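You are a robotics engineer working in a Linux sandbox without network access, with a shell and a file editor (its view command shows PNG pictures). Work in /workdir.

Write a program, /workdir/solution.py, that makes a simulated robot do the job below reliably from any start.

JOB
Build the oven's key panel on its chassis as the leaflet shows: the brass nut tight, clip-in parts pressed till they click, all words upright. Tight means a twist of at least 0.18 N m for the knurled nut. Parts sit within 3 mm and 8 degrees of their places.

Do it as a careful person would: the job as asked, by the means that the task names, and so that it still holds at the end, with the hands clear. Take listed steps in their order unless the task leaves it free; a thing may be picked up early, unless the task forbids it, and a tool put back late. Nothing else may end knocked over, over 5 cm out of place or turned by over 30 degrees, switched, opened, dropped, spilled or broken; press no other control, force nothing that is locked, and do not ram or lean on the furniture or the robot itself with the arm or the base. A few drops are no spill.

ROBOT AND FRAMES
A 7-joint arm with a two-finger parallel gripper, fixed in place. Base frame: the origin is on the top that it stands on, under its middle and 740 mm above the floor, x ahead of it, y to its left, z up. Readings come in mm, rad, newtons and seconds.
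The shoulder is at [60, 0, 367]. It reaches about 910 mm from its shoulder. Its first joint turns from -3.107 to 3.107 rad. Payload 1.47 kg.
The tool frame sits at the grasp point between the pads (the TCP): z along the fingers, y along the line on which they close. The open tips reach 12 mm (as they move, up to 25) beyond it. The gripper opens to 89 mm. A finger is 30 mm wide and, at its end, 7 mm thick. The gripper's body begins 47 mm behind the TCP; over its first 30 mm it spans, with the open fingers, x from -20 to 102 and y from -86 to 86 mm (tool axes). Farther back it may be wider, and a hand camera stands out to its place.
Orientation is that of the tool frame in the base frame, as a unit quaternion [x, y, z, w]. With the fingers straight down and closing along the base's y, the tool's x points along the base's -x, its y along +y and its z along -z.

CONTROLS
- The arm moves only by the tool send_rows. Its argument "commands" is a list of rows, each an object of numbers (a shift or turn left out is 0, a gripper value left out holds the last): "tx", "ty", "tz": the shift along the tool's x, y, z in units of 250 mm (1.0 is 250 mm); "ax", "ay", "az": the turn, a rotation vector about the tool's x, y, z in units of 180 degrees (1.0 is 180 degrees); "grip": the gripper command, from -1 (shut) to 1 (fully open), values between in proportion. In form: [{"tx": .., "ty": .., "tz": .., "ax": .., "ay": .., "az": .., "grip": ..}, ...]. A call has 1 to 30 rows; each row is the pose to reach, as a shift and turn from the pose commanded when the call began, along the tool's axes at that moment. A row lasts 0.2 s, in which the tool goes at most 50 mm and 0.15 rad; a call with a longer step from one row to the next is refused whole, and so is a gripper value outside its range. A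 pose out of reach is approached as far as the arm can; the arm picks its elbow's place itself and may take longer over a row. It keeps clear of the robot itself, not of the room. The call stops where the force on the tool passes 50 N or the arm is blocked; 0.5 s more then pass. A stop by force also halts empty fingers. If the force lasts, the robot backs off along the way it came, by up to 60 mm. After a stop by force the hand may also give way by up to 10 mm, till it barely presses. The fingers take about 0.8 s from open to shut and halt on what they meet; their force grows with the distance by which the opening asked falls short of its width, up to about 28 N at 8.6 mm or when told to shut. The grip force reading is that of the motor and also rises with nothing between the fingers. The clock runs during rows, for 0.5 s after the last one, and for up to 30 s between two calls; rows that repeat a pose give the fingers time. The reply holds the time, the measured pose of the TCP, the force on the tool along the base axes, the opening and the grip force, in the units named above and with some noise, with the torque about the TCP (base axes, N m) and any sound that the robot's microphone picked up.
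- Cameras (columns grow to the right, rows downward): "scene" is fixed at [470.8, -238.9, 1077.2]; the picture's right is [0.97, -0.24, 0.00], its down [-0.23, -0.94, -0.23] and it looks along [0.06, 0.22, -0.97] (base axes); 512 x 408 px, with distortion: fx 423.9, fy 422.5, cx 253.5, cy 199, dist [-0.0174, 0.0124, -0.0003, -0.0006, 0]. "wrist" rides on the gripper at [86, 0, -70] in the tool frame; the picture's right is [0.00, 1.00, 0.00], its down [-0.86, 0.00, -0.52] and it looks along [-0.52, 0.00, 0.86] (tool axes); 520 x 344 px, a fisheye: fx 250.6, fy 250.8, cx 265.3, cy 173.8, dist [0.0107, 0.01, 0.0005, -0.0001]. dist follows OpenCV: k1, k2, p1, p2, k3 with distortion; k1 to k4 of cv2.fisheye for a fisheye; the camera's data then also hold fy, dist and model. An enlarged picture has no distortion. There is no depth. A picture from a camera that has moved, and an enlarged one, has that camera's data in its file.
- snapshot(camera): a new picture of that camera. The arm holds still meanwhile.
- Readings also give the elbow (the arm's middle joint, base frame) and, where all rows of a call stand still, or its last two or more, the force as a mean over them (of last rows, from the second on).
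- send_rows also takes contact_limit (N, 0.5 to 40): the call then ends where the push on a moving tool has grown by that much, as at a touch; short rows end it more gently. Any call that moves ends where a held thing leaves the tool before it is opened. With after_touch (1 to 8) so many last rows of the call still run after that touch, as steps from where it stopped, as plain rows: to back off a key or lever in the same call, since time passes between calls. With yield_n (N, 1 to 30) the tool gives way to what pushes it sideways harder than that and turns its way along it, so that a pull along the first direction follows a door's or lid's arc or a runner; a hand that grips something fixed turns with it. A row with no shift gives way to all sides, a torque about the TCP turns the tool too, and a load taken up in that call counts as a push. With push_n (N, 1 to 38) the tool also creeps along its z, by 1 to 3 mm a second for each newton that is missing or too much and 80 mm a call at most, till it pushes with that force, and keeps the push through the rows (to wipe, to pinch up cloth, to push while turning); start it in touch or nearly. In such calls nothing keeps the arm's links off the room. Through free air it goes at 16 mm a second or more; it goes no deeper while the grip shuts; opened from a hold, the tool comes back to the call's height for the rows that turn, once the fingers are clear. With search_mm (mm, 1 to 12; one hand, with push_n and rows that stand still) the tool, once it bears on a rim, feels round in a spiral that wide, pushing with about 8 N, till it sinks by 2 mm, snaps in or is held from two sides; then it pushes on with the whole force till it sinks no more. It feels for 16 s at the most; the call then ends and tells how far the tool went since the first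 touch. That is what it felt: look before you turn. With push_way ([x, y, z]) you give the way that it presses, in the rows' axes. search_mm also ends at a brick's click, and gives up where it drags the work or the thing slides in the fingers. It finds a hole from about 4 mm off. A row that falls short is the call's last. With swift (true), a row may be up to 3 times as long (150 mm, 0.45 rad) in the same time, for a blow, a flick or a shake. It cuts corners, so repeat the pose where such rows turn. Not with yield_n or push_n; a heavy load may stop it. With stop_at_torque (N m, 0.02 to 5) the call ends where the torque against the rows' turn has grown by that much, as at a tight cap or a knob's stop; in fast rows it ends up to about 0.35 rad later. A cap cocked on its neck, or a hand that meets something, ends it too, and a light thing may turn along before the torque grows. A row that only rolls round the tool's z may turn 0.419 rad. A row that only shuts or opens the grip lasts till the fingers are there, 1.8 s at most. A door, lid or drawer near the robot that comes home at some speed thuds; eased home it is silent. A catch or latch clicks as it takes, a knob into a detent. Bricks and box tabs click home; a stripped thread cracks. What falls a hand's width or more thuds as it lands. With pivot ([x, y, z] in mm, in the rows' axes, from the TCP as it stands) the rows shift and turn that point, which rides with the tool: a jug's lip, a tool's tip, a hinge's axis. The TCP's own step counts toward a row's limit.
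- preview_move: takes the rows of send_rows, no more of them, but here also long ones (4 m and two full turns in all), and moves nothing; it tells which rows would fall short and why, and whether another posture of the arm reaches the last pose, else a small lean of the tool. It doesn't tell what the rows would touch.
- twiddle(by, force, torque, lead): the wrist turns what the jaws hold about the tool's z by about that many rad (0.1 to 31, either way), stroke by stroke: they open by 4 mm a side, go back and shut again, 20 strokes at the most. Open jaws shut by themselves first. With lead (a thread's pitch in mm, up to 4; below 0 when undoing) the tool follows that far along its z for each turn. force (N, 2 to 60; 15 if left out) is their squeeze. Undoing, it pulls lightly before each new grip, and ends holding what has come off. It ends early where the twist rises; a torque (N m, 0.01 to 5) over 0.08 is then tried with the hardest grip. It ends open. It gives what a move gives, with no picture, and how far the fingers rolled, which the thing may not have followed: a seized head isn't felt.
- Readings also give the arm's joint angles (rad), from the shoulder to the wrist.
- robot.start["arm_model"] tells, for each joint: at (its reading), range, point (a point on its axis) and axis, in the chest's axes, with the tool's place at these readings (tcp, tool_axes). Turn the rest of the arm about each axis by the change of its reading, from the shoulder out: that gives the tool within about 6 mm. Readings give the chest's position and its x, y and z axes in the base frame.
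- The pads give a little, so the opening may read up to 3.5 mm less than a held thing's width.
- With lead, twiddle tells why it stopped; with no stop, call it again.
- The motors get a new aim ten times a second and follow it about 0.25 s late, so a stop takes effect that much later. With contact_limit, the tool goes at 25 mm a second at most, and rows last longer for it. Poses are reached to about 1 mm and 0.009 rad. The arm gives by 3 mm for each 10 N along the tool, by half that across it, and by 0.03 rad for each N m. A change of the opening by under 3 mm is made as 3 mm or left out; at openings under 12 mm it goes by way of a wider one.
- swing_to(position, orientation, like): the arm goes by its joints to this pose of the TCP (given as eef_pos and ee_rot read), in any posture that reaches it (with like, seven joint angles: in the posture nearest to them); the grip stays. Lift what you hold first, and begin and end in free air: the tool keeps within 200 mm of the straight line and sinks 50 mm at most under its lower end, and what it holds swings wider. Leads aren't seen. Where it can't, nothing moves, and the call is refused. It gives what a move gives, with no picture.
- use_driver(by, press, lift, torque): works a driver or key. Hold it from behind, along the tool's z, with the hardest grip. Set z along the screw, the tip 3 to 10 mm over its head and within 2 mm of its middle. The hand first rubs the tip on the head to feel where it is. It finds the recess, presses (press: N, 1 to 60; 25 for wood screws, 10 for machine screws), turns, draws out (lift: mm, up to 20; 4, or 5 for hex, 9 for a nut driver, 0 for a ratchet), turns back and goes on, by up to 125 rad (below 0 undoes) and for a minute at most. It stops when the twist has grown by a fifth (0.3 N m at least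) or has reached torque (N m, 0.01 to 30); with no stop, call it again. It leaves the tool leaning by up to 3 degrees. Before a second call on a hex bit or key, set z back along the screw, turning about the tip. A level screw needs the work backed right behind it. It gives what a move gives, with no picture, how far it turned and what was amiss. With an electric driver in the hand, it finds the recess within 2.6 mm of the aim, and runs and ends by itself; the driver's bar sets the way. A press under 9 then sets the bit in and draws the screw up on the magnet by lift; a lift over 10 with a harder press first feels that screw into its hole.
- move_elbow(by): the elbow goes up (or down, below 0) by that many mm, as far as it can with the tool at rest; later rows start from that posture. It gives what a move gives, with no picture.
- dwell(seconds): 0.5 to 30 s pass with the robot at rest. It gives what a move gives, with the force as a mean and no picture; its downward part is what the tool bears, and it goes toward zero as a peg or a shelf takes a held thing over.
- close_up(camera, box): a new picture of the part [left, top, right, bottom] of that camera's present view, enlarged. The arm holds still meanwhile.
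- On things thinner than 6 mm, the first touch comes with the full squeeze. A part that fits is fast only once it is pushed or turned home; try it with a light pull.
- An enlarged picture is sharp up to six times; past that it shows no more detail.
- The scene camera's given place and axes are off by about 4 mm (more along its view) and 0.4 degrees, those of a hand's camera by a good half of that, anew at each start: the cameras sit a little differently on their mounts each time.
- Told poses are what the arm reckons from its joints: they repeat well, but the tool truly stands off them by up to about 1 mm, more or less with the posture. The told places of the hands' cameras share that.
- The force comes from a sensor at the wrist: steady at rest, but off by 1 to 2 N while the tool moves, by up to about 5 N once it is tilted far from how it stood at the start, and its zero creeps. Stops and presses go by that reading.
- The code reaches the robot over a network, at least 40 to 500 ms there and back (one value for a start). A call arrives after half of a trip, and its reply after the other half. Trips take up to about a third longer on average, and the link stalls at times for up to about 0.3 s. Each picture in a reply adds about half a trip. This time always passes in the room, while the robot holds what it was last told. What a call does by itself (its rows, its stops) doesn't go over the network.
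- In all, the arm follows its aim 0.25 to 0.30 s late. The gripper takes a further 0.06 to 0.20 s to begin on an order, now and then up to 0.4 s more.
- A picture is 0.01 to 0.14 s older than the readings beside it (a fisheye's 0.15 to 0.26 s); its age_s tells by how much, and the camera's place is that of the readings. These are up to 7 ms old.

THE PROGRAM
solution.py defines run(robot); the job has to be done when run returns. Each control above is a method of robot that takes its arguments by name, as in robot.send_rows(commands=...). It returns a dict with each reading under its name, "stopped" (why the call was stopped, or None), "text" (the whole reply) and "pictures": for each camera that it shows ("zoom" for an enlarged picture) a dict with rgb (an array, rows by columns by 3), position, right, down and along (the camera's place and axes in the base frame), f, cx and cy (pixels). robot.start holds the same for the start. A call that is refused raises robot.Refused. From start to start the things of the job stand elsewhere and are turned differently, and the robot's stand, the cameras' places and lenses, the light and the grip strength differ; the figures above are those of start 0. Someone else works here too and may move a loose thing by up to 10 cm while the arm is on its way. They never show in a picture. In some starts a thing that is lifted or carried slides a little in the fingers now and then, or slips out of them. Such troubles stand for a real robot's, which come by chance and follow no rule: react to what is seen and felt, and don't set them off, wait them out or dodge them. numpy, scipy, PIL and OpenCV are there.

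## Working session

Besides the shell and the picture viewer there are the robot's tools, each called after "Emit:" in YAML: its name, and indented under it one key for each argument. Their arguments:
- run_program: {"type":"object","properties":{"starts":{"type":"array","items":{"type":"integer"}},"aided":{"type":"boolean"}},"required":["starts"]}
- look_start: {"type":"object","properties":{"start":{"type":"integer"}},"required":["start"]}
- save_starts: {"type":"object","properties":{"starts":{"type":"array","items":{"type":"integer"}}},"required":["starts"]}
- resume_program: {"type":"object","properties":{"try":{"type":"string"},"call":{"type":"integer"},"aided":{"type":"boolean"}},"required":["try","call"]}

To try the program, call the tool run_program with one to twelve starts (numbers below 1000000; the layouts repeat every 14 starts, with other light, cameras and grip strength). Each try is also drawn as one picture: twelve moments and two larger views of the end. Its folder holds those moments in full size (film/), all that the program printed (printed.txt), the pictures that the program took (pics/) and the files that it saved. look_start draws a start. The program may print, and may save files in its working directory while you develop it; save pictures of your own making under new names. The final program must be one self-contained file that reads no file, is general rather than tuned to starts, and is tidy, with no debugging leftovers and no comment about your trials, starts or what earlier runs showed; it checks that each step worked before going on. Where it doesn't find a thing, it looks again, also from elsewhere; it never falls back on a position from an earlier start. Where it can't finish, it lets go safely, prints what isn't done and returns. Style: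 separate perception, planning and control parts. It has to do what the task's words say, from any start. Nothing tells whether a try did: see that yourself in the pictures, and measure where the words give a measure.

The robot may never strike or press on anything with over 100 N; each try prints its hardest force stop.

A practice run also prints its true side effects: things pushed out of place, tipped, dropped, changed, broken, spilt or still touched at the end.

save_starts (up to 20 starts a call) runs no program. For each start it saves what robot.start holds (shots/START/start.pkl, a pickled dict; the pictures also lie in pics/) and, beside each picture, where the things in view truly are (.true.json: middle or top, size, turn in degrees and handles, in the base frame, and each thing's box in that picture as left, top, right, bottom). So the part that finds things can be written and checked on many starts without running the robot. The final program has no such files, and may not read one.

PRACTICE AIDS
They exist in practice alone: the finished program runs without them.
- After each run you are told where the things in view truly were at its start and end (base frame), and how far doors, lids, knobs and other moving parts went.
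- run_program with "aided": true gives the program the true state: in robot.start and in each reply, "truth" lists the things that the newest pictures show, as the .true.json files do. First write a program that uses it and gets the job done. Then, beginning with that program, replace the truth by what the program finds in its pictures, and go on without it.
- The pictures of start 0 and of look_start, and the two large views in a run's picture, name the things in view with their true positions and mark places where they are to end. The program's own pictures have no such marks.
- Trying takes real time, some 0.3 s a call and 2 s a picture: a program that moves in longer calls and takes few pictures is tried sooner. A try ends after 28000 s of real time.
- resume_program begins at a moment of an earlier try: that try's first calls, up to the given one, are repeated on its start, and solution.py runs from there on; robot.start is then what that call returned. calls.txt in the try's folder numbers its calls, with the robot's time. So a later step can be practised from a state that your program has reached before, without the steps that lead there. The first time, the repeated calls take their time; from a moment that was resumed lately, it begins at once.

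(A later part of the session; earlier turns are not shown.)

```bash
cd /workdir && cat src/00_head.py src/10_geometry.py src/20_product.py
```

```text
"""Builds the microwave oven key panel on its chassis, in the order of the leaflet.

Lengths are in mm, angles in rad unless a name says otherwise, poses are 4x4 matrices.
The file has five parts: geometry, product data, perception, planning and control.
"""
import itertools
import re
from dataclasses import dataclass, field
from functools import cached_property, lru_cache

import cv2
import numpy as np
from scipy import ndimage, sparse
from scipy.spatial.transform import Rotation


# =============================================================================
# Geometry
# =============================================================================

UP = np.array([0.0, 0.0, 1.0])


def unit(v):
    v = np.asarray(v, float)
    return v / np.maximum(np.linalg.norm(v, axis=-1, keepdims=True), 1e-12)


def wrap(angle, period=2 * np.pi):
    return (angle + period / 2) % period - period / 2


def pose(position=(0, 0, 0), turn=(0, 0, 0)):
    """Pose from a position and a rotation vector."""
    T = np.eye(4)
    T[:3, :3] = cv2.Rodrigues(np.array(turn, float))[0]
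    T[:3, 3] = position
    return T


def flat_pose(x, y, z=0.0, yaw=0.0):
    return pose((x, y, z), (0, 0, yaw))


def inverse(T):
    out = np.eye(4)
    out[:3, :3] = T[:3, :3].T
    out[:3, 3] = -T[:3, :3].T @ T[:3, 3]
    return out


def apply(T, points):
    return np.asarray(points, float) @ T[:3, :3].T + T[:3, 3]


def shifted(T, by):
    out = T.copy()
    out[:3, 3] += by
    return out


def turn_of(T):
    return Rotation.from_matrix(T[:3, :3]).as_rotvec()


def yaw_of(T):
    return np.arctan2(T[1, 0], T[0, 0])


def heading(yaw):
    return np.array([np.cos(yaw), np.sin(yaw), 0.0])


def turn_between(a, b):
    """The least turn that takes one direction to another."""
    axis = np.cross(a, b)
    return pose(turn=unit(axis if np.linalg.norm(axis) > 1e-9 else (1, 0, 0)) * np.arctan2(np.linalg.norm(axis), np.dot(a, b)))


def angle_between(A, B):
    return np.linalg.norm(turn_of(inverse(A) @ B))


def stands(place):
    """Whether a part at this pose stands upright on the table."""
    return place[2, 2] > 0.999 and place[2, 3] < 0.5


def box_corners(low, high):
    return np.array(list(itertools.product(*zip(low, high))))


def tool_pose(position, yaw, pitch=0.0, roll=0.0):
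    """Fingers down with the camera side towards yaw; a positive pitch swings the tips that way."""
    return flat_pose(*position, yaw) @ pose(turn=(np.pi + roll, 0, 0)) @ pose(turn=(0, pitch, 0))


class Shape:
    """A thing as the camera sees it: short pieces of its edges, round walls, and solids that hide them."""

    def __init__(self):
        self.pieces, self.walls, self.blocks, self.posts = [], [], [], []

    def edge(self, a, b, face1, face2, bevel=0.0, weight=1.0, tone=0, step=4.0):
        """A straight convex edge between two faces; tone is +1 for a light thing on a dark ground."""
        a, b = np.array(a, float), np.array(b, float)
        length = np.linalg.norm(b - a)
        count = max(1, int(round(length / step)))
        for share in (np.arange(count) + 0.5) / count:
            middle = (a + b) / 2 + (b - a) * (share - 0.5) * (1 - min(2.0 / length, 0.4))
            self.pieces.append(np.r_[middle, (b - a) / length, face1, face2, 0.4 * length / count, bevel, weight, tone])
        return self

    def rim(self, size, z, up, at=(0, 0), inward=False, **look):
        """The four edges of a rectangle at height z; up is +1 on a top face, -1 on a bottom face."""
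        half, centre = np.array(size) / 2, np.r_[at, z]
        for axis, side in itertools.product((0, 1), (-1, 1)):
            out, along = np.eye(3)[axis] * side, np.eye(3)[1 - axis] * half[1 - axis]
            middle = centre + out * half[axis]
            self.edge(middle - along, middle + along, UP * up, -out if inward else out, **look)
        return self

    def block(self, size, z0, z1, at=(0, 0)):
        half = np.array(size) / 2
        self.blocks.append(np.r_[np.array(at) - half, z0, np.array(at) + half, z1])
        return self

    def post(self, radius, z0, z1, at=(0, 0)):
        self.posts.append(np.r_[at, radius, z0, z1])
        return self

    def box(self, size, z0, z1, at=(0, 0), solid=True, **look):
        self.rim(size, z1, 1, at, **look).rim(size, z0, -1, at, **look)
        if z1 - z0 > 3.5:
            for sx, sy in itertools.product((-1, 1), (-1, 1)):
                corner = np.array(at) + np.array(size) * (sx, sy) / 2
                self.edge(np.r_[corner, z0], np.r_[corner, z1], (sx, 0, 0), (0, sy, 0), **look)
        return self.block(size, z0, z1, at) if solid else self

    def collar(self, outer, inner, z0, z1, at=(0, 0), **look):
        """A rectangular wall round an opening."""
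        self.box(outer, z0, z1, at, solid=False, **look)
        self.rim(inner, z1, 1, at, True, **look).rim(inner, z0, -1, at, True, **look)
        for axis, side in itertools.product((0, 1), (-1, 1)):
            size, shift = list(outer), np.zeros(2)
            size[axis] = (outer[axis] - inner[axis]) / 2
            shift[axis] = side * (outer[axis] + inner[axis]) / 4
            self.block(size, z0, z1, np.array(at) + shift)
        return self

    def circle(self, radius, z, face1, face2, at=(0, 0), bevel=0.0, weight=1.0, tone=0, count=24):
        """A round edge between two faces whose normals are given as (outward, upward)."""
        for angle in np.arange(count) * 2 * np.pi / count:
            out = heading(angle)
            faces = [unit(out * face[0] + UP * face[1]) for face in (face1, face2)]
            self.pieces.append(np.r_[np.r_[at, z] + out * radius, np.cross(UP, out), faces[0], faces[1],
                                     min(2.4 / count, 0.1) * radius, bevel, weight, tone])
        return self

    def turned(self, profile, at=(0, 0), **look):
        """A turned body; its profile of (radius, z) runs from the underside over the outside to the top."""
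        profile = np.array(profile, float)
        steps = np.diff(profile, axis=0)
        faces = unit(np.c_[steps[:, 1], -steps[:, 0]])
        for (radius, z), face1, face2 in zip(profile[1:-1], faces[:-1], faces[1:]):
            if face1[0] * face2[1] - face1[1] * face2[0] > 0.05:
                self.circle(radius, z, face1, face2, at, **look)
        for (r0, z0), (r1, z1) in zip(profile[:-1], profile[1:]):
            if abs(r1 - r0) < 1e-6 and z1 - z0 > 2:
                self.post(r0, z0, z1, at)
                self.walls.append(np.r_[at, r0, z0, z1, look.get("weight", 1.0), look.get("tone", 0)])
        return self

    def add(self, other, at):
        """Take in another shape, shifted to a place."""
        x, y, z = at
        self.pieces += [np.r_[piece[:3] + at, piece[3:]] for piece in other.pieces]
        self.walls += [wall + (x, y, 0, z, z, 0, 0) for wall in other.walls]
        self.blocks += [block + (x, y, z, x, y, z) for block in other.blocks]
        self.posts += [post + (x, y, 0, z, z) for post in other.posts]
        return self

    @cached_property
    def boxes(self):
        """The lowest and the highest corner of the box round each solid."""
        return np.reshape(self.blocks + [(x - r, y - r, z0, x + r, y + r, z1) for x, y, r, z0, z1 in self.posts], (-1, 2, 3))

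    @cached_property
    def bounds(self):
        return self.boxes[:, 0].min(0), self.boxes[:, 1].max(0)

    def gap(self, points):
        """The distance of each point from the nearest solid; below zero inside one."""
        outside = [np.maximum(block[:3] - points, points - block[3:]) for block in self.blocks]
        outside += [np.c_[np.hypot(*(points[:, :2] - (x, y)).T) - radius, np.maximum(z0 - points[:, 2], points[:, 2] - z1)]
                    for x, y, radius, z0, z1 in self.posts]
        return np.min([np.linalg.norm(np.maximum(out, 0), axis=1) + np.minimum(out.max(1), 0) for out in outside], axis=0)

    def skin(self, step):
        """Points all over the faces of the blocks."""
        points = []
        for block in self.blocks:
            lines = [np.linspace(low, high, int((high - low) / step) + 2) for low, high in zip(block[:3], block[3:])]
            filled = np.stack(np.meshgrid(*lines), -1).reshape(-1, 3)
            points.append(filled[((filled == block[:3]) | (filled == block[3:])).any(1)])
        return np.concatenate(points)

    def hides(self, points, eye, margin=-0.15):
        """Which points a solid, grown by margin, hides from the eye."""
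        ray = eye - points
        ray = np.where(np.abs(ray) < 1e-9, 1e-9, ray)

        def crosses(blocks):
            t0 = (blocks[None, :, :3] - margin - points[:, None]) / ray[:, None]
            t1 = (blocks[None, :, 3:] + margin - points[:, None]) / ray[:, None]
            enter, leave = np.minimum(t0, t1).max(2), np.maximum(t0, t1).min(2)
            return ((enter < leave) & (leave > 0) & (enter < 1)).any(1)

        hidden = np.zeros(len(points), bool)
        if not (self.blocks or self.posts) or not crosses(np.concatenate(self.bounds)[None]).any():
            return hidden
        if self.blocks:
            hidden |= crosses(np.array(self.blocks))
        for x, y, radius, z0, z1 in self.posts:
            t0, t1 = (z0 - margin - points[:, 2]) / ray[:, 2], (z1 + margin - points[:, 2]) / ray[:, 2]
            first, last = np.maximum(np.minimum(t0, t1), 0), np.minimum(np.maximum(t0, t1), 1)
            offset = points[:, :2] - (x, y)
            nearest = np.clip(-(offset * ray[:, :2]).sum(1) / (ray[:, :2] ** 2).sum(1), first, last)
            hidden |= (first < last) & (np.linalg.norm(offset + ray[:, :2] * nearest[:, None], axis=1) < radius + margin)
        return hidden

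    def seen_from(self, eye, cull=True):
        """The edge pieces as seen from the eye (in the shape's frame); hidden ones get no weight or are left out."""
        rows = list(self.pieces)
        for x, y, radius, z0, z1, weight, tone in self.walls:
            towards = np.arctan2(eye[1] - y, eye[0] - x)
            spread = np.arccos(min(radius / max(np.hypot(eye[0] - x, eye[1] - y), 1e-6), 1.0))
            count = max(1, int(round((z1 - z0) / 3)))
            for side, k in itertools.product((-1, 1), range(count)):
                out = heading(towards + side * spread)
                along = np.cross(UP, out)
                rows.append(np.r_[np.r_[x, y, z0 + (z1 - z0) * (k + 0.5) / count] + out * radius, UP, unit(out + along),
                                  unit(out - along), 0.4 * (z1 - z0) / count, 0.0, weight * (spread > 0.9), tone])
        rows = np.array(rows)
        points, tangent, face1, face2 = (rows[:, k:k + 3] for k in (0, 3, 6, 9))
        half, bevel, weight, tone = rows[:, 12:].T
        view = unit(eye - points)
        facing = np.c_[(face1 * view).sum(1), (face2 * view).sum(1)]
        outline = facing.min(1) < 0.0
        out = unit(np.cross(tangent, view))
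        out *= np.where(((face1 + face2) * out).sum(1) < 0, -1.0, 1.0)[:, None]
        weight = weight * np.where(outline, 1.0, np.where(facing.min(1) < 0.15, 0.5, 0.3))
        weight = weight * (facing.max(1) > 0.15) * (np.abs((tangent * view).sum(1)) < 0.93)
        weight = weight * ~self.hides(points, eye)
        points = points + bevel[:, None] * (np.where(outline[:, None], out, unit(face1 + face2)) - face1 - face2)
        edges = Edges(points, tangent * half[:, None], out, weight, tone * outline, outline)
        return edges.pick(weight > 0) if cull else edges


@dataclass
class Edges:
    points: np.ndarray
    span: np.ndarray
    out: np.ndarray
    weight: np.ndarray
    tone: np.ndarray
    outline: np.ndarray

    def pick(self, which):
        return Edges(*(values[which] for values in vars(self).values()))



# =============================================================================
# Product data: the parts, the chassis and the leaflet's steps
# =============================================================================
# A part's frame has its origin in the middle of its underside and x the way its words read.
# The chassis' frame has its origin in the middle of the plate's top and y towards the display.

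PLATE_HEIGHT, WOOD_SIZE = 24.0, (139.5, 278.5)
THREAD_PITCH, NUT_TORQUE = 1.0, 0.25    # mm, and N m with a margin over the 0.18 asked for
DISPLAY_Y, KEYS_Y, WELLS_Y, OPEN_Y = 101.7, 33.67, -81.34, -114.37
BEEPER_AT, SHAFT_AT = (-34.0, -14.36), (0.0, -40.35)
KEY_PITCH = (26.0, 14.5)
UP_FACE = (0, 1)
KEY_PLACES = [(i * KEY_PITCH[0], j * KEY_PITCH[1]) for j in (1, -1) for i in (-1, 0, 1)]


@dataclass(eq=False)
class Body:
    """What parts of one build have in common."""
    size: tuple
    shape: Shape
    entry: float         # how far above home it can first meet something
    guided: float        # how far above home it is safely within its guides
    tips: float          # height of the finger tips over its underside while it is fitted
    round: bool = False
    deck: float = None   # height of the face that has its outline, if that is not its top
    prod: tuple = None   # height and heading of the shut finger tips where they press on it
    coiled: bool = False
    either_end: bool = False    # it is the same upside down
    hollow: float = None        # depth of its hollow underside, whose floor has a bore

    def __post_init__(self):
        self.deck = self.deck or self.size[2]
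        self.prod = self.prod or (self.size[2], -np.pi / 2)
        self.centre = UP * self.size[2] / 2
        self.flip = self.rolled((np.pi, 0, 0))
        self.solid = Shape().post(self.size[0] / 2, 0, self.size[2]) if self.round else self.shape

    def outline(self, grow=0.0, z=0.0, step=3.0):
        """Points round the body's footprint."""
        a, b = self.size[0] / 2 + grow, self.size[1] / 2 + grow
        if self.round:
            angles = np.linspace(0, 2 * np.pi, int(2 * np.pi * a / step) + 4, endpoint=False)
            return np.c_[a * np.cos(angles), a * np.sin(angles), 0 * angles + z]
        xs, ys = np.linspace(-a, a, int(2 * a / step) + 2), np.linspace(-b, b, int(2 * b / step) + 2)
        return np.array([(x, y, z) for x in xs for y in (-b, b)] + [(x, y, z) for x in (-a, a) for y in ys[1:-1]])

    def corners(self, grow=0.0):
        a, b = self.size[0] / 2 + grow, self.size[1] / 2 + grow
        return box_corners((-a, -b, 0), (a, b, self.size[2]))

    def skin(self):
        """Points over the body's sides and underside."""
        rings = [self.outline(-inset, 0.0, 7.0) for inset in np.arange(0, self.size[1] / 2, 7.0)]
        return np.concatenate(rings + [self.outline(0.0, z, 7.0) for z in (self.size[2] / 2, self.size[2])])

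    def rolled(self, turn):
        """A turn about the body's centre."""
        return pose(self.centre, turn) @ pose(-self.centre)

    def tidied(self, place):
        """Of the poses that look alike, the one that is most upright and, if the body is round, has its y level."""
        if self.either_end and place[2, 2] < 0:
            place = place @ self.flip
        return place @ flat_pose(0, 0, 0, np.arctan2(place[2, 1], place[2, 0])) if self.round else place

    def on_ground(self, turn):
        """The pose of the body, turned so, that touches the table with its centre over the origin."""
        place = pose(turn=turn_of(turn)) @ pose(-self.centre)
        return shifted(place, -apply(place, self.corners())[:, 2].min() * UP)

    def on_face(self, place):
        """The pose in which the body lies on the table on the face that looks down the most."""
        place = self.tidied(place)
        face = np.argmax(np.abs(place[2, :3]))
        lying = self.on_ground(turn_between(np.sign(place[2, face]) * place[:3, face], UP) @ place)
        return shifted(lying, apply(place, self.centre) * (1, 1, 0))


@dataclass(eq=False)
class Part:
    name: str
    body: Body
    colour: tuple              # red, green and blue, with the table's grey as one
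    seat: tuple                # its origin on the chassis when it is home
    mark: np.ndarray = None    # what is printed on its top
    worded: bool = False
    joint: str = "clip"        # or "thread", or "rest" for a part that only lies on its place
    turn: float = 0.0          # heading of the hand on the chassis while a round part is fitted


MARK_SCALE = 4    # pixels of a mark to the mm


def stroke_mark(size, strokes, width, light=True):
    """A printed sign, drawn from strokes; rows run with y."""
    fine = 8 * MARK_SCALE
    image = np.zeros((size[1] * fine, size[0] * fine), np.uint8)
    lines = [np.round((np.array(stroke) + np.array(size) / 2) * fine).astype(np.int32) for stroke in strokes]
    cv2.polylines(image, lines, False, 255, int(width * fine))
    return cv2.resize(image, None, fx=1 / 8, fy=1 / 8, interpolation=cv2.INTER_AREA) * np.float32(1 if light else -1)


def hole_mark(diameter):
    return stroke_mark((int(diameter) + 6,) * 2, [[(0, -0.05), (0, 0.05)]], diameter, light=False)


LETTERS = {
    "S": [[(1, .8), (.75, 1), (.25, 1), (0, .78), (.2, .56), (.8, .44), (1, .22), (.75, 0), (.25, 0), (0, .2)]],
    "T": [[(0, 1), (1, 1)], [(.5, 1), (.5, 0)]],
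    "O": [[(0, .3), (0, .7), (.28, 1), (.72, 1), (1, .7), (1, .3), (.72, 0), (.28, 0), (0, .3)]],
    "P": [[(0, 0), (0, 1), (.75, 1), (1, .8), (1, .6), (.75, .4), (0, .4)]],
    "A": [[(0, 0), (.5, 1), (1, 0)], [(.15, .3), (.85, .3)]],
    "R": [[(0, 0), (0, 1), (.7, 1), (.92, .82), (.92, .62), (.7, .45), (0, .45)], [(.55, .45), (1, 0)]],
    "E": [[(1, 0), (0, 0), (0, 1), (1, 1)], [(0, .5), (.9, .5)]],
    "N": [[(0, 0), (0, 1), (1, 0), (1, 1)]],
}


def word_mark(word, spans, height):
    width = 0.19 * height
    strokes = [(left + width / 2, (width - height) / 2) + np.array(stroke) * (right - left - width, height - width)
               for letter, (left, right) in zip(word, spans) for stroke in LETTERS[letter]]
    return stroke_mark((int(spans[-1][1]) * 2 + 2, 10), strokes, width)


def cap_marks():
    """The signs on the six small caps, in the order of the key card."""
    around, along = np.linspace(0, 2 * np.pi, 25), np.linspace(-5.7, 5.7, 25)
    circle = np.c_[np.cos(around), np.sin(around)]
    signs = [([[4.2 * circle[k], -4.2 * circle[k]] for k in (2, 6, 10)], True),
             ([np.c_[along, y - 0.7 * np.sin(along * 1.15)] for y in (-2.8, 0, 2.8)], True),
             ([[(-2.7, 4.2), (2.7, 4.2), (-2.7, -4.2), (2.7, -4.2), (-2.7, 4.2)]], False),
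             ([[(-3.5, 0), (3.5, 0)]], False),
             ([radius * circle for radius in (4.4, 1.8, 1.0, 0.3)], True),
             ([[(-3.5, 0), (3.5, 0)], [(0, -3.5), (0, 3.5)]], True)]
    return [stroke_mark((15, 10), strokes, 1.1, light) for strokes, light in signs]


def washer_shape(radius, bore, height, chamfer):
    shape = Shape().turned([(bore + 1, 0), (radius - chamfer, 0), (radius, chamfer), (radius, height - chamfer),
                            (radius - chamfer, height), (bore + 1, height), (bore, height - 1), (bore, 1), (bore + 1, 0)])
    shape.posts.pop()
    return shape


def peg_shape(radius, height, foot, head, **look):
    return Shape().turned([(0, 0), (radius - foot, 0), (radius, foot), (radius, height - head),
                           (radius - head, height), (0, height)], **look)


def spring_shape():
    shape = Shape().turned([(0, 0), (5.4, 0), (5.4, 13.5), (0, 13.5)], count=16)
    return shape.circle(4.2, 13.5, UP_FACE, (-1, 0), count=16)


def key_shape(size):
    return Shape().box(size[:2], 0, size[2], bevel=0.5)


def display_board_shape():
    shape = Shape().box((66, 28), 6.9, 8.5, bevel=0.3)
    return shape.box((49.5, 18.8), 8.5, 16.4, bevel=0.3).box((50, 18), 0, 6.9, bevel=0.3)


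def switch_board_shape():
    shape = Shape().box((72, 47), 6.9, 8.5, bevel=0.3).box((40, 18), 0, 6.9, bevel=0.3)
    for at in KEY_PLACES:
        shape.rim((10, 10), 12, 1, at, bevel=0.4, step=5).block((10, 10), 8.5, 12, at)
    return shape


def frame_shape():
    shape = Shape().box((88, 58), 0, 18, bevel=0.5).rim((82, 52), 0, -1, inward=True)
    for at in KEY_PLACES:
        shape.rim((20.8, 14.8), 18, 1, at, inward=True, bevel=0.3, step=5)
    return shape


def cover_shape():
    shape = Shape().box((84, 44), 0, 20, bevel=0.4).rim((78, 38), 0, -1, inward=True)
    return shape.rim((56.5, 24.4), 20, 1, inward=True, weight=2.0)


def chassis_shape():
    shape = Shape().box((95, 264), -11, 0.4, bevel=1.0, step=9, weight=0.3).block(WOOD_SIZE, -PLATE_HEIGHT, -11)
    shape.collar((56.7, 24.7), (50.5, 18.5), 0.6, 5.8, (0, DISPLAY_Y), tone=1, bevel=0.75)
    shape.collar((46.7, 24.7), (40.5, 18.5), 0.6, 5.8, (0, KEYS_Y), tone=1, bevel=0.75)
    for side in (-1, 1):
        for x, y, length in ((37.2, DISPLAY_Y, 37.2), (39.2, KEYS_Y, 51.2), (23.2, OPEN_Y, 19.3)):
            shape.box((3, length), 0.6, 5.8, (side * x, y), tone=1, bevel=1.06)
        for y in (-90, 90):
            shape.block((22, 25), -11, 2, (side * 58.6, y))
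        shape.collar((38.65, 22.65), (32.5, 16.55), 0.6, 6.9, (side * 25, WELLS_Y), bevel=0.75)
        shape.turned([(0, 0.4), (3.05, 0.4), (3.05, 9.7), (1.85, 10.9), (0, 10.9)], (side * 12.5, OPEN_Y), tone=1, count=12)
    shape.turned([(7.22, 0.6), (9.45, 0.6), (10.35, 1.5), (10.35, 4), (9.45, 4.9), (8.12, 4.9), (7.22, 4), (7.22, 1.8), (8, 0.6)],
                 BEEPER_AT, tone=1)
    shape.turned([(0, 0.4), (5, 0.4), (5, 18), (3.4, 19.6), (3, 19.6), (3, 27.2), (1.8, 28.4), (0, 28.4)], SHAFT_AT,
                 count=16, weight=0.5)
    return shape


def leaflet_shape():
    """A leaning sheet's frame has its origin in the middle of its foot and y up the sheet."""
    shape = Shape().rim((421, 298), 0, 1, (0, 149), step=12).block((421, 298), -100, 0, (0, 149))
    for x, y0 in ((-202, 8), (-101, 95), (1, 8), (103, 95), (204, 8)):
        shape.edge((x, y0, 0), (x, 270, 0), UP, (1, 0, 0), step=15, weight=0.5)
    return shape.rim((34, 67), 0, 1, (104, 46), step=6)


def card_shape():
    shape = Shape().rim((201, 201), 0, 1, (0, 100), step=12).block((201, 201), -100, 0, (0, 100))
    return shape.rim((178, 160), 0, 1, (0, 88), step=10).rim((164, 76), 0, 1, (0, 99), step=10, weight=0.5)


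CHASSIS = chassis_shape()
SHEET_LEAN = pose(turn=(np.radians(60), 0, 0))
# Each sheet's shape, and where it may stand: a middle in the chassis' frame, a distance and an angle.
SHEETS = [(leaflet_shape(), (0, 230), 110, 16), (card_shape(), (380, 230), 170, 50)]
ROBOT_STAND = Shape().block((400, 346), 68, 102, (-59, 43)).block((320, 230), 0, 70, (-50, 10)).post(72, 100, 440, (60, 0))


def leaflet_steps():
    """The parts in the order in which the leaflet has them fitted."""
    gold, green, slate = (1.05, 0.78, 0.24), (0.30, 0.68, 0.38), (0.46, 0.50, 0.58)
    beeper = Body((14, 14, 13), peg_shape(7, 13.3, 0.8, 0.6).circle(1.4, 13.3, UP_FACE, UP_FACE, count=8, weight=3),
                  5, 3.3, 6.5, round=True)
    switch_board = Body((72, 47, 12), switch_board_shape(), 6, 4.3, 2.5, deck=8.5, prod=(8.5, 0.0))
    display_board = Body((66, 28, 16.4), display_board_shape(), 6, 4.3, 2.5, deck=8.5)
    ring = Body((46, 46, 7.6), washer_shape(23.1, 5.35, 7.6, 0.85), 23, 1.5, 1.8, round=True)
    spring = Body((11, 11, 14), spring_shape(), 11, 1.5, 7, round=True, coiled=True, either_end=True)
    nut = Body((25.5, 25.5, 9), washer_shape(12.65, 5.26, 9.2, 0.8), 16, 8.5, 2.0, round=True)
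    frame = Body((88, 58, 18), frame_shape(), 12, 4.3, 6)
    cover = Body((84, 44, 20), cover_shape(), 14, 4.3, 9)
    cap = Body((20, 14, 16), key_shape((20, 14, 16)), 6, 4.9, 10)
    key = Body((32, 16, 17), key_shape((32, 16, 17)), 7, 5.4, 9.5)
    bar = Body((56, 26, 18), key_shape((56, 26, 18)), 14, 4.3, 9)
    knob = Body((36, 36, 21), peg_shape(18.1, 21.3, 0.8, 0.1).circle(14.4, 0, (0, -1), (-1, 0)), 19, 6.3, 8, round=True, hollow=9.5)
    caps = {"blue": (0.38, 0.70, 1.08), "orange": (1.33, 0.74, 0.27), "yellow": (1.36, 1.16, 0.33),
            "white": (1.33, 1.33, 1.28), "purple": (0.78, 0.52, 0.93), "black": (0.27, 0.27, 0.27)}
    colon = stroke_mark((4, 14), [[(0, y - 0.1), (0, y + 0.1)] for y in (1.2, -4.45)], 2.0)
    start = word_mark("START", [(-12.5, -8), (-7.6, -3.1), (-3.2, 1.8), (2.6, 7.4), (7.8, 12.3)], 5.4)
    stop = word_mark("STOP", [(-12.4, -7), (-6.4, -1), (-0.7, 5.8), (6.7, 12)], 6.4)
    opens = word_mark("OPEN", [(-14.8, -7.4), (-6.1, -0.1), (1.1, 7.1), (8.3, 14.7)], 7.4)
    return [
        Part("beeper", beeper, gold, (*BEEPER_AT, 0), hole_mark(2.8)),
        Part("switch board", switch_board, green, (0, KEYS_Y, 0)),
        Part("display board", display_board, green, (0, DISPLAY_Y, 0), colon, worded=True),
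        Part("scale ring", ring, (1.3, 1.3, 1.3), (*SHAFT_AT, 0), joint="rest", turn=np.radians(-75)),
        Part("left spring", spring, (0.7, 0.7, 0.7), (-12.5, OPEN_Y, 0), joint="rest"),
        Part("right spring", spring, (0.7, 0.7, 0.7), (12.5, OPEN_Y, 0), joint="rest"),
        Part("knurled nut", nut, gold, (*SHAFT_AT, 7.6), joint="thread"),
        Part("key frame", frame, slate, (0, KEYS_Y, 0)),
        Part("display cover", cover, slate, (0, DISPLAY_Y, 0)),
        *[Part(f"{name} cap", cap, colour, (x, KEYS_Y + y, 12), mark)
          for (name, colour), (x, y), mark in zip(caps.items(), KEY_PLACES, cap_marks())],
        Part("START key", key, (0.36, 0.88, 0.45), (25, WELLS_Y, 0), start, worded=True),
        Part("STOP key", key, (1.12, 0.33, 0.30), (-25, WELLS_Y, 0), stop, worded=True),
        Part("OPEN key", bar, slate, (0, OPEN_Y, 0), opens, worded=True),
        Part("timer knob", knob, (0.3, 0.3, 0.3), (*SHAFT_AT, 8.7)),
    ]


# The hand, in the tool frame.

FULL_OPENING = 89.0
RELEASE = 4.5    # how much the jaws open to let a fitted part go


def tip_reach(opening):
    """How far the finger tips stand beyond the TCP; the fingers swing on links as they shut."""
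    return np.sqrt(55.0 ** 2 - (opening / 2 - 9.0) ** 2) - 30.0


def finger_shape(opening):
    shape, tip = Shape(), tip_reach(opening)
    for side, (width, thickness, back, front) in itertools.product((-1, 1), ((30, 7, 38, 0), (18, 13, 38, 10))):
        shape.block((width, thickness), tip - back, tip - front, (0, side * (opening + thickness) / 2))
    return shape


def palm_shape(opening):
    """The fingers' links, the gripper's body and the camera on its stalk."""
    shape, tip = Shape(), tip_reach(opening)
    for side, (thickness, back, front) in itertools.product((-1, 1), ((22, 50, 38), (35, 62, 50))):
        shape.block((34, thickness), tip - back, tip - front, (0, side * (opening + thickness) / 2))
    shape.block((34, 106 + 0.76 * opening), -95, tip - 62).block((40, 112), -77, -47).block((60, 116), -105, -77)
    shape.block((76, 116), -200, -105).block((38, 48), -138, -85, (-39, 0))
    return shape.block((40, 30), -98, -57, (90, 0)).block((50, 14), -130, -85, (55, 0))
```

```bash
cd /workdir && cat src/50_kinematics.py src/52_plan.py
```

```text
# =============================================================================
# Planning: what the arm reaches, what the hand would meet, and how to take a part
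# =============================================================================

class Kinematics:
    """The arm's joints, from the model that the robot gives at the start."""

    # Joint angles to start from, and the joint that keeps its angle. The first posture has the elbow up. Two turn
    # the wrist outward, which lets the hand come close to the robot's stand, and two swing the elbow aside.
    POSTURES = [((0, 0.4, 0, 2.0, 0, 0.8, 0), 2), ((0, 0.4, 0, 2.9, 2.5, 0.1, 0), 4), ((0, 0.4, 0, 2.9, -2.5, 0.1, 0), 4),
                ((0, 0.4, 0.7, 2.0, 0, 0.8, 0), 2), ((0, 0.4, -0.7, 2.0, 0, 0.8, 0), 2)]

    def __init__(self, start):
        model = start["arm_model"]
        chest = pose(start["chest position"])
        chest[:3, :3] = np.transpose(start["chest axes"])
        self.zero, self.limits = np.array(model["at"]), np.array(model["range"])
        self.points, self.axes = apply(chest, model["point"]), unit(model["axis"]) @ chest[:3, :3].T
        self.tool = pose(apply(chest, model["tcp"]))
        self.tool[:3, :3] = chest[:3, :3] @ Rotation.from_matrix(np.transpose(model["tool_axes"])).as_matrix()

    def forward(self, joints):
        """Tool poses, joint points and joint axes for rows of joint angles."""
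        T = np.tile(np.eye(4), (len(joints), 1, 1))
        points, axes = [], []
        for point, axis, angle in zip(self.points, self.axes, (joints - self.zero).T):
            points.append(T[:, :3, :3] @ point + T[:, :3, 3])
            axes.append(T[:, :3, :3] @ axis)
            step = np.tile(np.eye(4), (len(joints), 1, 1))
            step[:, :3, :3] = Rotation.from_rotvec(angle[:, None] * axis).as_matrix()
            step[:, :3, 3] = point - step[:, :3, :3] @ point
            T = T @ step
        return T @ self.tool, np.stack(points, 1), np.stack(axes, 1)

    def solve(self, goals, posture=0):
        """Joint angles for tool poses in one of the postures, and whether each is reached with something to spare."""
        goals = np.reshape(goals, (-1, 4, 4))
        wrist = goals[:, :3, 3] - 200 * goals[:, :3, 2] - self.points[0]
        seed, kept = self.POSTURES[posture]
        joints = np.tile(np.array(seed, float), (len(goals), 1))
        azimuth = np.arctan2(wrist[:, 1], wrist[:, 0])
        joints[:, 0] = azimuth - 0.7 * joints[:, 2]
        joints[:, 6] = wrap(azimuth - joints[:, 4] - np.arctan2(goals[:, 1, 1], goals[:, 0, 1]) + np.pi / 2)
        joints, within = self.follow(goals, joints, kept)
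        return joints, within & (np.abs(joints[:, 1] - seed[1]) < (0.6 if kept == 4 else 1.6))

    def follow(self, goals, joints, kept=None):
        """Like solve, but from given joint angles."""
        joints, free = joints.copy(), np.arange(7) != kept
        for _ in range(30):
            tools, points, axes = self.forward(joints)
            turn = Rotation.from_matrix(goals[:, :3, :3] @ tools[:, :3, :3].transpose(0, 2, 1)).as_rotvec()
            miss = np.c_[goals[:, :3, 3] - tools[:, :3, 3], 300 * turn]
            if np.abs(miss).max() < 0.05:
                break
            slopes = np.concatenate([np.cross(axes, tools[:, None, :3, 3] - points), 300 * axes], 2)[:, free]
            step = np.linalg.solve(slopes @ slopes.transpose(0, 2, 1) + 100 * np.eye(free.sum()), slopes @ miss[..., None])[..., 0]
            joints[:, free] += step / np.maximum(np.abs(step).max(1, keepdims=True) / 0.5, 1)
        joints[:, 6] = wrap(joints[:, 6])
        shoulder, elbow, wrist = points[:, 1], points[:, 3], points[:, 5]
        length = lambda v: np.linalg.norm(v, axis=1)
        spare = length(elbow - shoulder) + length(wrist - elbow) - length(wrist - shoulder)
        within = ((joints > self.limits[:, 0] + 0.08) & (joints < self.limits[:, 1] - 0.08)).all(1)
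        return joints, within & (length(miss) < 1.0) & (spare > 8)

    def trace(self, path, joints):
        """Joint angles along a path of tool poses, with the elbow up where it can be; None where the arm can't follow."""
        rows = [joints]
        for goal in path:
            for seed, kept in ((rows[-1] * (1, 1, 0.8, 1, 1, 1, 1), 2), (rows[-1], None)):
                (angles,), (within,) = self.follow(goal[None], seed[None], kept)
                if within and np.abs(angles - rows[-1]).max() < 0.6:
                    rows.append(angles)
                    break
            else:
                return None
        return np.array(rows[1:])


STANDOFF = 75.0    # how far back along the fingers a reach begins and ends
CARRY_HEIGHT = 30.0    # of a carried part over the table; the tallest loose part passes under it


def clearance(things, points, pads, reach=12.0, floor=True):
    """For each row of points, how far it keeps from the things, less each point's pad; reach at the most."""
    pads = np.broadcast_to(pads, points.shape[:-1])
    gaps = np.minimum(points[..., 2] - pads + 3.0 if floor else pads + reach, reach)
    grow, low, high = reach + pads.max(), points.min((0, 1)), points.max((0, 1))
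    for shape, place in things:
        corners = apply(place, box_corners(*shape.bounds))
        first, last = corners.min(0) - grow, corners.max(0) + grow
        if (first < high).all() and (last > low).all():
            near = points[..., 2] < last[2]
            near[near] = ((points[near] > first) & (points[near] < last)).all(-1)
            if near.any():
                gaps[near] = np.minimum(gaps[near], shape.gap(apply(inverse(place), points[near])) - pads[near])
    return gaps.min(-1)


@lru_cache(maxsize=None)
def hand_points(opening, step):
    """Points over the hand, each with the room that it needs."""
    fingers, palm = finger_shape(opening).skin(step), palm_shape(opening).skin(20.0)
    return np.r_[fingers, palm], np.r_[np.zeros(len(fingers)), np.full(len(palm), 4.0)]


@lru_cache(maxsize=None)
def tip_points(opening):
    """Points round the ends of the fingers."""
    sides = (opening / 2, opening / 2 + 7, -opening / 2, -opening / 2 - 7)
    return np.array(list(itertools.product(np.linspace(-15, 15, 7), sides, [tip_reach(opening)])))


def carried(tools, points):
    return points @ tools[:, :3, :3].transpose(0, 2, 1) + tools[:, None, :3, 3]


def backed(tool, by):
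    return tool @ pose((0, 0, -by))


@dataclass
class Grasp:
    place: np.ndarray            # the part's pose
    hold: np.ndarray             # the tool's pose in the part's frame
    widths: tuple                # the least and the most that the shut jaws may read
    opening: float
    direct: bool                 # the part can be fitted as it is held
    cost: float
    landing: tuple = (np.eye(4), np.eye(4))    # on a spot of the table: its pose as it is let go, and as it comes to lie
    joints: np.ndarray = None    # of the arm at the standoff

    @property
    def tool(self):
        return self.place @ self.hold

    @property
    def parting(self):
        """The opening that lets the part go on the table."""
        return min(self.widths[1] + 9, FULL_OPENING)


def hold_on(body, across, pitch, offset, tips):
    """A hold across the body's width (0) or length (1), or None where the pads would get too little of it."""
    width, length = body.size[1 - across], body.size[across]
    turn = tool_pose((0, 0, 0), across * np.pi / 2, pitch)
    tip = tip_reach(width)
    height = tips - apply(turn, [(-15, 0, tip), (15, 0, tip)])[:, 2].min()
    pad = apply(turn, list(itertools.product(np.arange(-14, 15.0), [0], tip - np.arange(2.5, 25)))) + height * UP
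    pad = pad[pad[:, 2] < body.deck][:, [across, 2]]
    if len(pad) == 0:
        return None
    middle = pad[:, 0].mean() - offset
    bite = pad[np.abs(pad[:, 0] - middle) < (1.5 if body.round else length / 2 - 2)]
    if len(bite) < (8 if body.round else 24) or np.ptp(bite[:, 1]) < 2.0:
        return None
    return shifted(turn, height * UP - middle * heading(across * np.pi / 2))


def settled(hold):
    """A hold as it is once the pads have turned the part square to them and centred it."""
    hold = flat_pose(0, 0, 0, -wrap(np.arctan2(hold[1, 1], hold[0, 1]), np.pi / 2)) @ hold
    return hold @ pose((0, inverse(hold)[1, 3] + 4 * hold[2, 1], 0))


@lru_cache(maxsize=None)
def holds_for(body):
    """The ways to hold a body: (hold, least and most width between the pads, whether it suits the fitting, cost)."""
    holds = []
    heights = sorted({body.tips, 2.0, max(body.deck - 5.5, 2.0)})
    for across, pitch, offset, tips in itertools.product(
            (0,) if body.round else (0, 1), (0, 15, 25, 35, 45, 55, -12, -20), (0, -4, 4, -8, 8, -12, 12, -16, 16), heights):
        width, hold = body.size[1 - across], hold_on(body, across, np.radians(pitch), offset, tips)
        if hold is None or width > FULL_OPENING - 4:
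            continue
        suits = across == 0 and pitch == 0 and abs(offset) <= 4 and tips >= body.tips
        cost = 0.3 * abs(offset) + abs(pitch) / 12 + 0.5 * across + (0.4 * (tips - body.tips) if suits else 0.15 * tips)
        holds.append((hold, (width, width), suits, cost))
        if offset == 0 and tips == 2.0 and width > 20:
            holds += [(*askew, False, cost + extra) for *askew, extra in askew_holds(body, hold, width)]
    return holds


def askew_holds(body, hold, width):
    """For tight corners: the hand leans towards one finger, or is turned against the part's sides."""
    tip = tip_reach(width)
    for lean, twist in itertools.product(np.radians((0, 7, -7)), np.radians((0,) if body.round else (0, 15, -15, 30, -30))):
        span = (width + 30 * abs(np.sin(twist))) / np.cos(twist) + 12 * abs(lean)
        if (lean or twist) and span < FULL_OPENING - 4 and (span * abs(np.sin(twist)) + 30 < max(body.size[:2]) or not twist):
            leaning = shifted(hold @ pose((0, 0, tip), (lean, 0, 0)) @ pose((0, 0, -tip)), abs(lean) * (span / 2 + 10) * UP)
            yield flat_pose(0, 0, 0, twist) @ leaning, (width, span), 40 * abs(lean) + 12 * abs(twist)


def landings(body, held):
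    """Ways to put down a body that lies so in the tool frame: (its pose as it is let go, as it comes to lie, cost).

    It may be let go on an edge, if it is sure to fall from there on one of its faces.
    """
    for pitch in np.radians(np.arange(-30, 63, 4)):
        let_go = body.on_ground(tool_pose((0, 0, 0), 0, pitch) @ held)
        lying = body.on_face(let_go)
        rising = np.abs(let_go[2, :3])
        _, beside, face = np.argsort(rising)
        tilt, tipping = np.arccos(min(rising[face], 1.0)), np.arctan2(body.size[beside], body.size[face])
        if tilt < np.clip(tipping - 0.11, 0.06, 0.6):
            quarter_turns = 1 - round(lying[2, 2])
            yield let_go, lying, 25 * quarter_turns + 8 * (tilt / tipping) ** 2 + 4 * tilt + 2 * abs(pitch)


def rescues(body, place, axis, side):
    """Grasps of a body that lies any way round, with the jaws closing along one of its axes."""
    width, across = body.size[axis], side * place[:3, axis]
    face = body.centre + grid(max(body.size) * 0.6, 1.0, np.delete(np.eye(3), axis, 0))
    face = face[np.all([body.solid.gap(face + np.eye(3)[axis] * by * (width / 2 - 0.3)) < 0 for by in (-1, 1)], axis=0)]
    if len(face) == 0 or width > FULL_OPENING - 4:
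        return
    for pitch in np.radians(np.arange(-25, 58, 5)):
        turn = tool_pose(apply(place, body.centre), np.arctan2(across[0], -across[1]), 0, -np.arcsin(across[2]))
        turn = turn @ pose(turn=(0, pitch, 0))
        held = inverse(turn) @ place
        contact = apply(held, face)[:, ::2]
        tips = np.array(list(itertools.product(np.arange(-18, 19, 2.0), contact[:, 1].min() + 4.5 * 1.12 ** np.arange(15))))
        from_tips = contact - tips[:, None]
        bite = ((np.abs(from_tips[..., 0]) < 14) & (from_tips[..., 1] < -2.5)).sum(1)
        corners = np.insert(tips, 1, 0, axis=1)[:, None] + box_corners((-15, -width / 2 - 9, 0), (15, width / 2 + 9, 0))[::2]
        costs, ways = np.full(len(tips), np.inf), [None] * len(tips)
        for *landing, cost in landings(body, held):
            better = (apply(landing[0] @ inverse(held), corners)[..., 2].min(1) > 1.0) & (cost < costs)
            costs[better], ways = cost, [landing if new else old for new, old in zip(better, ways)]
        costs += 100 / np.maximum(bite, 1) + 0.05 * np.abs(tips[:, 0]) + 2 * abs(pitch) + 4 * abs(across[2])
        for index in np.nonzero((bite >= 10) & (apply(turn, corners)[..., 2].min(1) > 1.2) & (costs < np.inf))[0]:
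            hold = inverse(held) @ pose((tips[index, 0], 0, tips[index, 1] - tip_reach(width)))
            for gap, gap_cost in ((4, 0), (2, 1.5)):
                yield Grasp(place, hold, (width, width + 1), min(width + 2 * gap, FULL_OPENING), False, costs[index] + gap_cost, ways[index])


class Planner:
    REGRASP_COST = 10.0
    EASY_ROOM = 3.5

    def __init__(self, kinematics, scene):
        self.kinematics, self.scene = kinematics, scene

    def hand_room(self, tool, opening, things, backs=(0, 12, 28, 50, STANDOFF)):
        """The least clearance of the hand on its way along the fingers to a pose."""
        points, pads = hand_points(round(opening), 3.5)
        return clearance(things, carried(np.array([backed(tool, by) for by in backs]), points), pads).min()

    def arm_room(self, joints, opening, things, load=()):
        """The clearance of the hand, its load and the forearm for rows of joint angles."""
        tools, centres, _ = self.kinematics.forward(joints)
        points, pads = hand_points(round(opening), 8.0)
        points, pads = np.r_[points, np.reshape(load, (-1, 3))], np.r_[pads, np.zeros(len(load))]
        ends = [centres[:, 3], centres[:, 5], tools[:, :3, 3] - 150 * tools[:, :3, 2]]
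        links = np.stack([a + (b - a) * share for a, b in zip(ends, ends[1:]) for share in (0.25, 0.5, 0.75, 1)], 1)
        return np.minimum(clearance(things, carried(tools, points), pads), clearance(things, links, np.full(8, 55.0)))

    def reachable(self, tools):
        """Joint angles at the standoffs of tool poses, and the first posture (or -1) that gets from there to each pose."""
        ends = np.reshape([(backed(tool, STANDOFF), tool) for tool in tools], (-1, 2, 4, 4))
        found, postures = np.zeros((len(ends), 7)), np.full(len(ends), -1)
        for posture, (_, kept) in enumerate(self.kinematics.POSTURES):
            left = (postures < 0) & (np.linalg.norm(ends[:, 1, :2, 3], axis=1) < (330 if kept == 4 else 760 if posture else np.inf))
            if left.any():
                joints, within = self.kinematics.solve(ends[left], posture)
                found[left] = joints[::2]
                postures[left] = np.where(within[::2] & within[1::2] & (np.abs(joints[::2] - joints[1::2]).max(1) < 1.0), posture, -1)
        return found, postures

    def suits_seat(self, part, hold, width):
        """Whether a part held so can be put home and let go."""
        tool = self.scene.seat(part) @ hold
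        return self.hand_room(tool, width + RELEASE, self.scene.things(part), (0,)) > 0.6

    def grasps(self, part, place):
        """Every grasp of a part at a pose, before the room and the arm's reach are considered."""
        body = part.body
        if not stands(place):
            for turn, axis, side in itertools.product(np.arange(0, np.pi, np.pi / 12) if body.round else (0,), range(3), (1, -1)):
                turned = body.tidied(place) @ flat_pose(0, 0, 0, turn)
                if abs(turned[2, axis]) < 0.55 and not (body.round and (axis == 0 or axis == 2 and turn)):
                    yield from rescues(body, turned, axis, side)
            return
        turns = np.arange(0, 2 * np.pi, np.pi / 12) - yaw_of(place) if body.round else (0, np.pi)
        for hold, widths, suits, cost in holds_for(body):
            suits = suits and self.suits_seat(part, hold, widths[0])
            for turn, (gap, gap_cost) in itertools.product(turns, ((5, 0), (3, 0.7), (1.8, 2))):
                turned = flat_pose(0, 0, 0, turn)
                direct = suits and not (part.worded and turn)
                frames = (place, turned @ hold) if part.worded else (place @ turned, hold)
                yield Grasp(*frames, widths, min(widths[1] + 2 * gap, FULL_OPENING), direct,
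                            cost + gap_cost + self.REGRASP_COST * (not direct))

    def grasp(self, part, joints_now, biases=(), spare=0.8):
        """The best grasp of a loose part; biases are (tool pose, cost) pairs for grasps that are turned like that pose."""
        things, best = self.scene.things(part), None
        grasps = list(self.grasps(part, self.scene.loose[part]))
        for grasp, (tool, cost) in itertools.product(grasps, biases):
            grasp.cost += cost * (np.vdot(tool[:3, :3], grasp.tool[:3, :3]) > 1 + 2 * np.cos(0.2))
        grasps.sort(key=lambda grasp: grasp.cost)
        for first in range(0, len(grasps), 150):
            if best and grasps[first].cost > best.cost:
                break
            tips = np.array([apply(grasp.tool, tip_points(round(grasp.opening))) for grasp in grasps[first:first + 150]])
            batch = list(itertools.compress(grasps[first:first + 150], clearance(things, tips, 0.0, 2.0) > spare))
            for grasp, joints, posture in zip(batch, *self.reachable([grasp.tool for grasp in batch])):
                grasp.joints = joints
                grasp.cost += 0.5 * np.abs(joints - joints_now).max() + 2 * np.clip(abs(joints[4]) - 0.8, 0, 1)
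                grasp.cost += (posture > 0) * (1 + self.REGRASP_COST * grasp.direct)
                grasp.direct &= posture == 0
                if posture < 0 or (best and grasp.cost >= best.cost) or self.hand_room(grasp.tool, grasp.opening, things, (0,)) < spare:
                    continue
                room = min(self.hand_room(grasp.tool, grasp.opening, things), self.arm_room(joints[None], grasp.opening, things)[0])
                grasp.cost += max(4.0 - room, 0) ** 2
                lands = grasp.direct or self.hand_room(grasp.landing[0] @ grasp.hold, grasp.parting, [], (0,)) > self.EASY_ROOM
                if room > spare and lands and (not best or grasp.cost < best.cost):
                    best = grasp
        return best

    def rest_spots(self, part, grasp, near):
        """Free spots of the table where a held part can be set down and then taken the way it is fitted, the best first."""
        scene, (let_go, lying) = self.scene, grasp.landing
        things, radius = scene.things(part), np.hypot(*part.body.size[:2]) / 2
        spots = np.array(list(itertools.product(np.arange(-270, 271, 15.0), np.arange(-165, 141, 15.0), [0])))
        across = np.sign(spots[:, 0]) != np.sign(apply(inverse(scene.chassis), near)[0])
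        spots = apply(scene.chassis, spots) * (1, 1, 0)
        room = clearance(things, spots[:, None] + UP * [[6], [106]], np.zeros(2), 200.0, floor=False) - radius
        awkward = np.abs(np.linalg.norm(spots[:, :2] - self.kinematics.points[0, :2], axis=1) - 490) - 120
        costs = np.linalg.norm(spots - near, axis=1) / 100 + 2 * across - np.minimum(room, 35) / 12 + np.maximum(awkward, 0) / 20
        following = (after for after in sorted(self.grasps(part, lying), key=lambda after: after.cost)
                     if self.hand_room(after.tool, after.opening, []) > self.EASY_ROOM)
        following = list(itertools.islice(following, 1 if stands(lying) else 12))
        tools = np.array([let_go @ grasp.hold] + [after.tool for after in following])
        openings = [grasp.parting] + [after.opening for after in following]
        turns = yaw_of(grasp.tool) - yaw_of(tools[0]) + np.pi / 6 * np.array(sorted(range(-5, 7), key=abs))
        for spot in spots[[index for index in np.argsort(costs) if room[index] > 10 and scene.from_edge(spots[index]) > 60]]:
            for frame in (flat_pose(*spot, turn) for turn in turns):
                easy = self.easy(frame @ tools, openings, things)
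                if next(easy) and any(easy):
                    yield frame
                    break

    def easy(self, tools, openings, things):
        """For one tool pose after the other, whether it is reached with a straight wrist and with room to spare."""
        for tool, opening, joints, posture in zip(tools, openings, *self.reachable(tools)):
            yield (posture == 0 and abs(joints[4]) < 1.0 and abs(joints[6]) < 2.4
                   and self.hand_room(tool, opening, things) > self.EASY_ROOM
                   and self.arm_room(joints[None], opening, things)[0] > self.EASY_ROOM)

    def vias(self, part, start, goal):
        """Points to go by, the best first: ways that are short and pass little over things or along the table's edge."""
        vias = apply(self.scene.chassis, list(itertools.product(np.arange(-300, 301, 25.0), np.arange(-175, 151, 25.0), [0])))
        vias = np.r_[vias, [(start + goal) / 2]] * (1, 1, 0)
        shares, costs = (np.arange(10)[:, None] + 0.5) / 10, 0
        for end in (start * (1, 1, 0), goal * (1, 1, 0)):
            points = (vias[:, None] + shares * (end - vias[:, None])).reshape(-1, 3)
            gaps = clearance(self.scene.things(part), points[:, None] + UP * [[6], [85]], part.body.size[1] / 2, floor=False)
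            risk = 2.5 * np.clip(1 - gaps / 12, 0, 1) + 4 * np.clip(1 - self.scene.from_edge(points) / 70, 0, 1)
            costs = costs + np.linalg.norm(end - vias, axis=1) * (1 + risk.reshape(len(vias), -1).mean(1))
        for _ in range(6):
            via = vias[np.argmin(costs)]
            costs = costs + 1000 * (np.linalg.norm(vias - via, axis=1) < 55)
            yield via

    def low_path(self, part, grasp, start, via, goal, turn, at_via):
        """Tool poses that take a held part by a via just over what stands on the way, turning it before or at the via."""
        body, centre = part.body, lambda place: apply(place, part.body.centre) * (1, 1, 0)
        tilt = turn_of(inverse(start) @ flat_pose(0, 0, 0, -turn) @ goal)
        stops = [(centre(start), 0), (via, 0 if at_via else 1), (via, 1), (centre(goal), 1)]
        places = [start]
        for (a, first), (b, last) in zip(stops, stops[1:]):
            count = int(np.ceil(max(np.linalg.norm(b - a) / 24, (last - first) * (abs(turn) + np.linalg.norm(tilt)) / 0.135)))
            for share in np.arange(1, count + 1) / max(count, 1):
                done = first + share * (last - first)
                lying = body.on_ground(flat_pose(0, 0, 0, done * turn) @ start @ pose(turn=done * tilt))
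                places.append(shifted(lying, a + share * (b - a) + CARRY_HEIGHT * UP))
        places[0] = shifted(body.on_ground(start), centre(start) + CARRY_HEIGHT * UP)
        points = np.r_[body.skin(), apply(grasp.hold, hand_points(round(grasp.widths[0]), 8.0)[0])]
        lifts = np.arange(0, 56, 5.0)
        tried = carried(np.array([shifted(place, lift * UP) for place in places for lift in lifts]), points)
        clear = clearance(self.scene.things(part, fixtures=False), tried, 0.0, floor=False).reshape(len(places), -1) > 7.5
        needed = ndimage.maximum_filter1d(np.where(clear.any(1), lifts[np.argmax(clear, 1)], lifts[-1]), 3)
        needed[0], needed[-1] = max(needed[0], start[2, 3] - places[0][2, 3]), max(needed[-1], goal[2, 3] - places[-1][2, 3])
        return np.array([shifted(place, lift * UP) @ grasp.hold for place, lift in zip(places, needed)] + [goal @ grasp.hold])

    def carry(self, part, grasp, joints, start, goal):
        """A low path for a held part that the arm can follow from its present joint angles, or None."""
        things, load = self.scene.things(part), apply(inverse(grasp.hold), part.body.skin())
        turn = wrap(np.arctan2(*(goal @ grasp.hold)[1::-1, 1]) - np.arctan2(*(start @ grasp.hold)[1::-1, 1]))
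        for via, at_via in itertools.product(self.vias(part, start[:3, 3], goal[:3, 3]), (False, True)):
            for way in (turn, turn - 2 * np.pi * np.sign(turn)):
                path = self.low_path(part, grasp, start, via, goal, way, at_via)
                angles = self.kinematics.trace(path, joints)
                if angles is not None:
                    room = self.arm_room(np.r_[joints[None], angles], grasp.widths[0], things, load)
                    if room[1:-1].min() > min(room[0] - 1, 5):
                        return path
                    break
        return None

    def raised(self, joints):
        """Joint angles for a few places above the tool, drawn more and more towards the middle of the arm's reach."""
        tool = self.kinematics.forward(joints[None])[0][0]
        out = np.r_[tool[:2, 3] - self.kinematics.points[0, :2], 0]
        goals = [shifted(tool, up * UP + unit(out) * np.clip(470 - np.linalg.norm(out), -by, by))
                 for up, by in ((60, 0), (90, 50), (130, 110), (220, 200))]
        found, within = self.kinematics.follow(np.array(goals), np.tile(joints, (len(goals), 1)))
        return [[]] + [[angles] for angles in found[within]]

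    def route(self, start, goal, opening, things, load=()):
        """Rows of joint angles that lead from the start to the goal, clear of the things."""
        middle = list(self.kinematics.solve(tool_pose(apply(self.scene.chassis, (0, -60, 280)), 0.0))[0])
        ways = [first + between + last for between in ([], middle) for first in self.raised(start) for last in self.raised(goal)]
        best = (-6.0, None)
        for way in sorted(ways, key=len):
            ends = np.array([start, *way, goal])
            path = np.concatenate([np.linspace(a, b, int(np.abs(b - a).max() / 0.06) + 2) for a, b in zip(ends, ends[1:])])
            room = self.arm_room(path, opening, things, load)
            heights = self.kinematics.forward(path)[0][:, 2, 3]
            sag = min(heights[0], heights[-1], 150.0) - heights.min()
            spare = room.min() - min(room[0], room[-1], 10.0) - max(sag - 8, 0) / 8
            if spare > best[0] and room.min() > min(room[0], room[-1], 0.0) - 1:
                best = (spare, ends[1:])
            if spare > -1.0:
                break
        return best[1]
```

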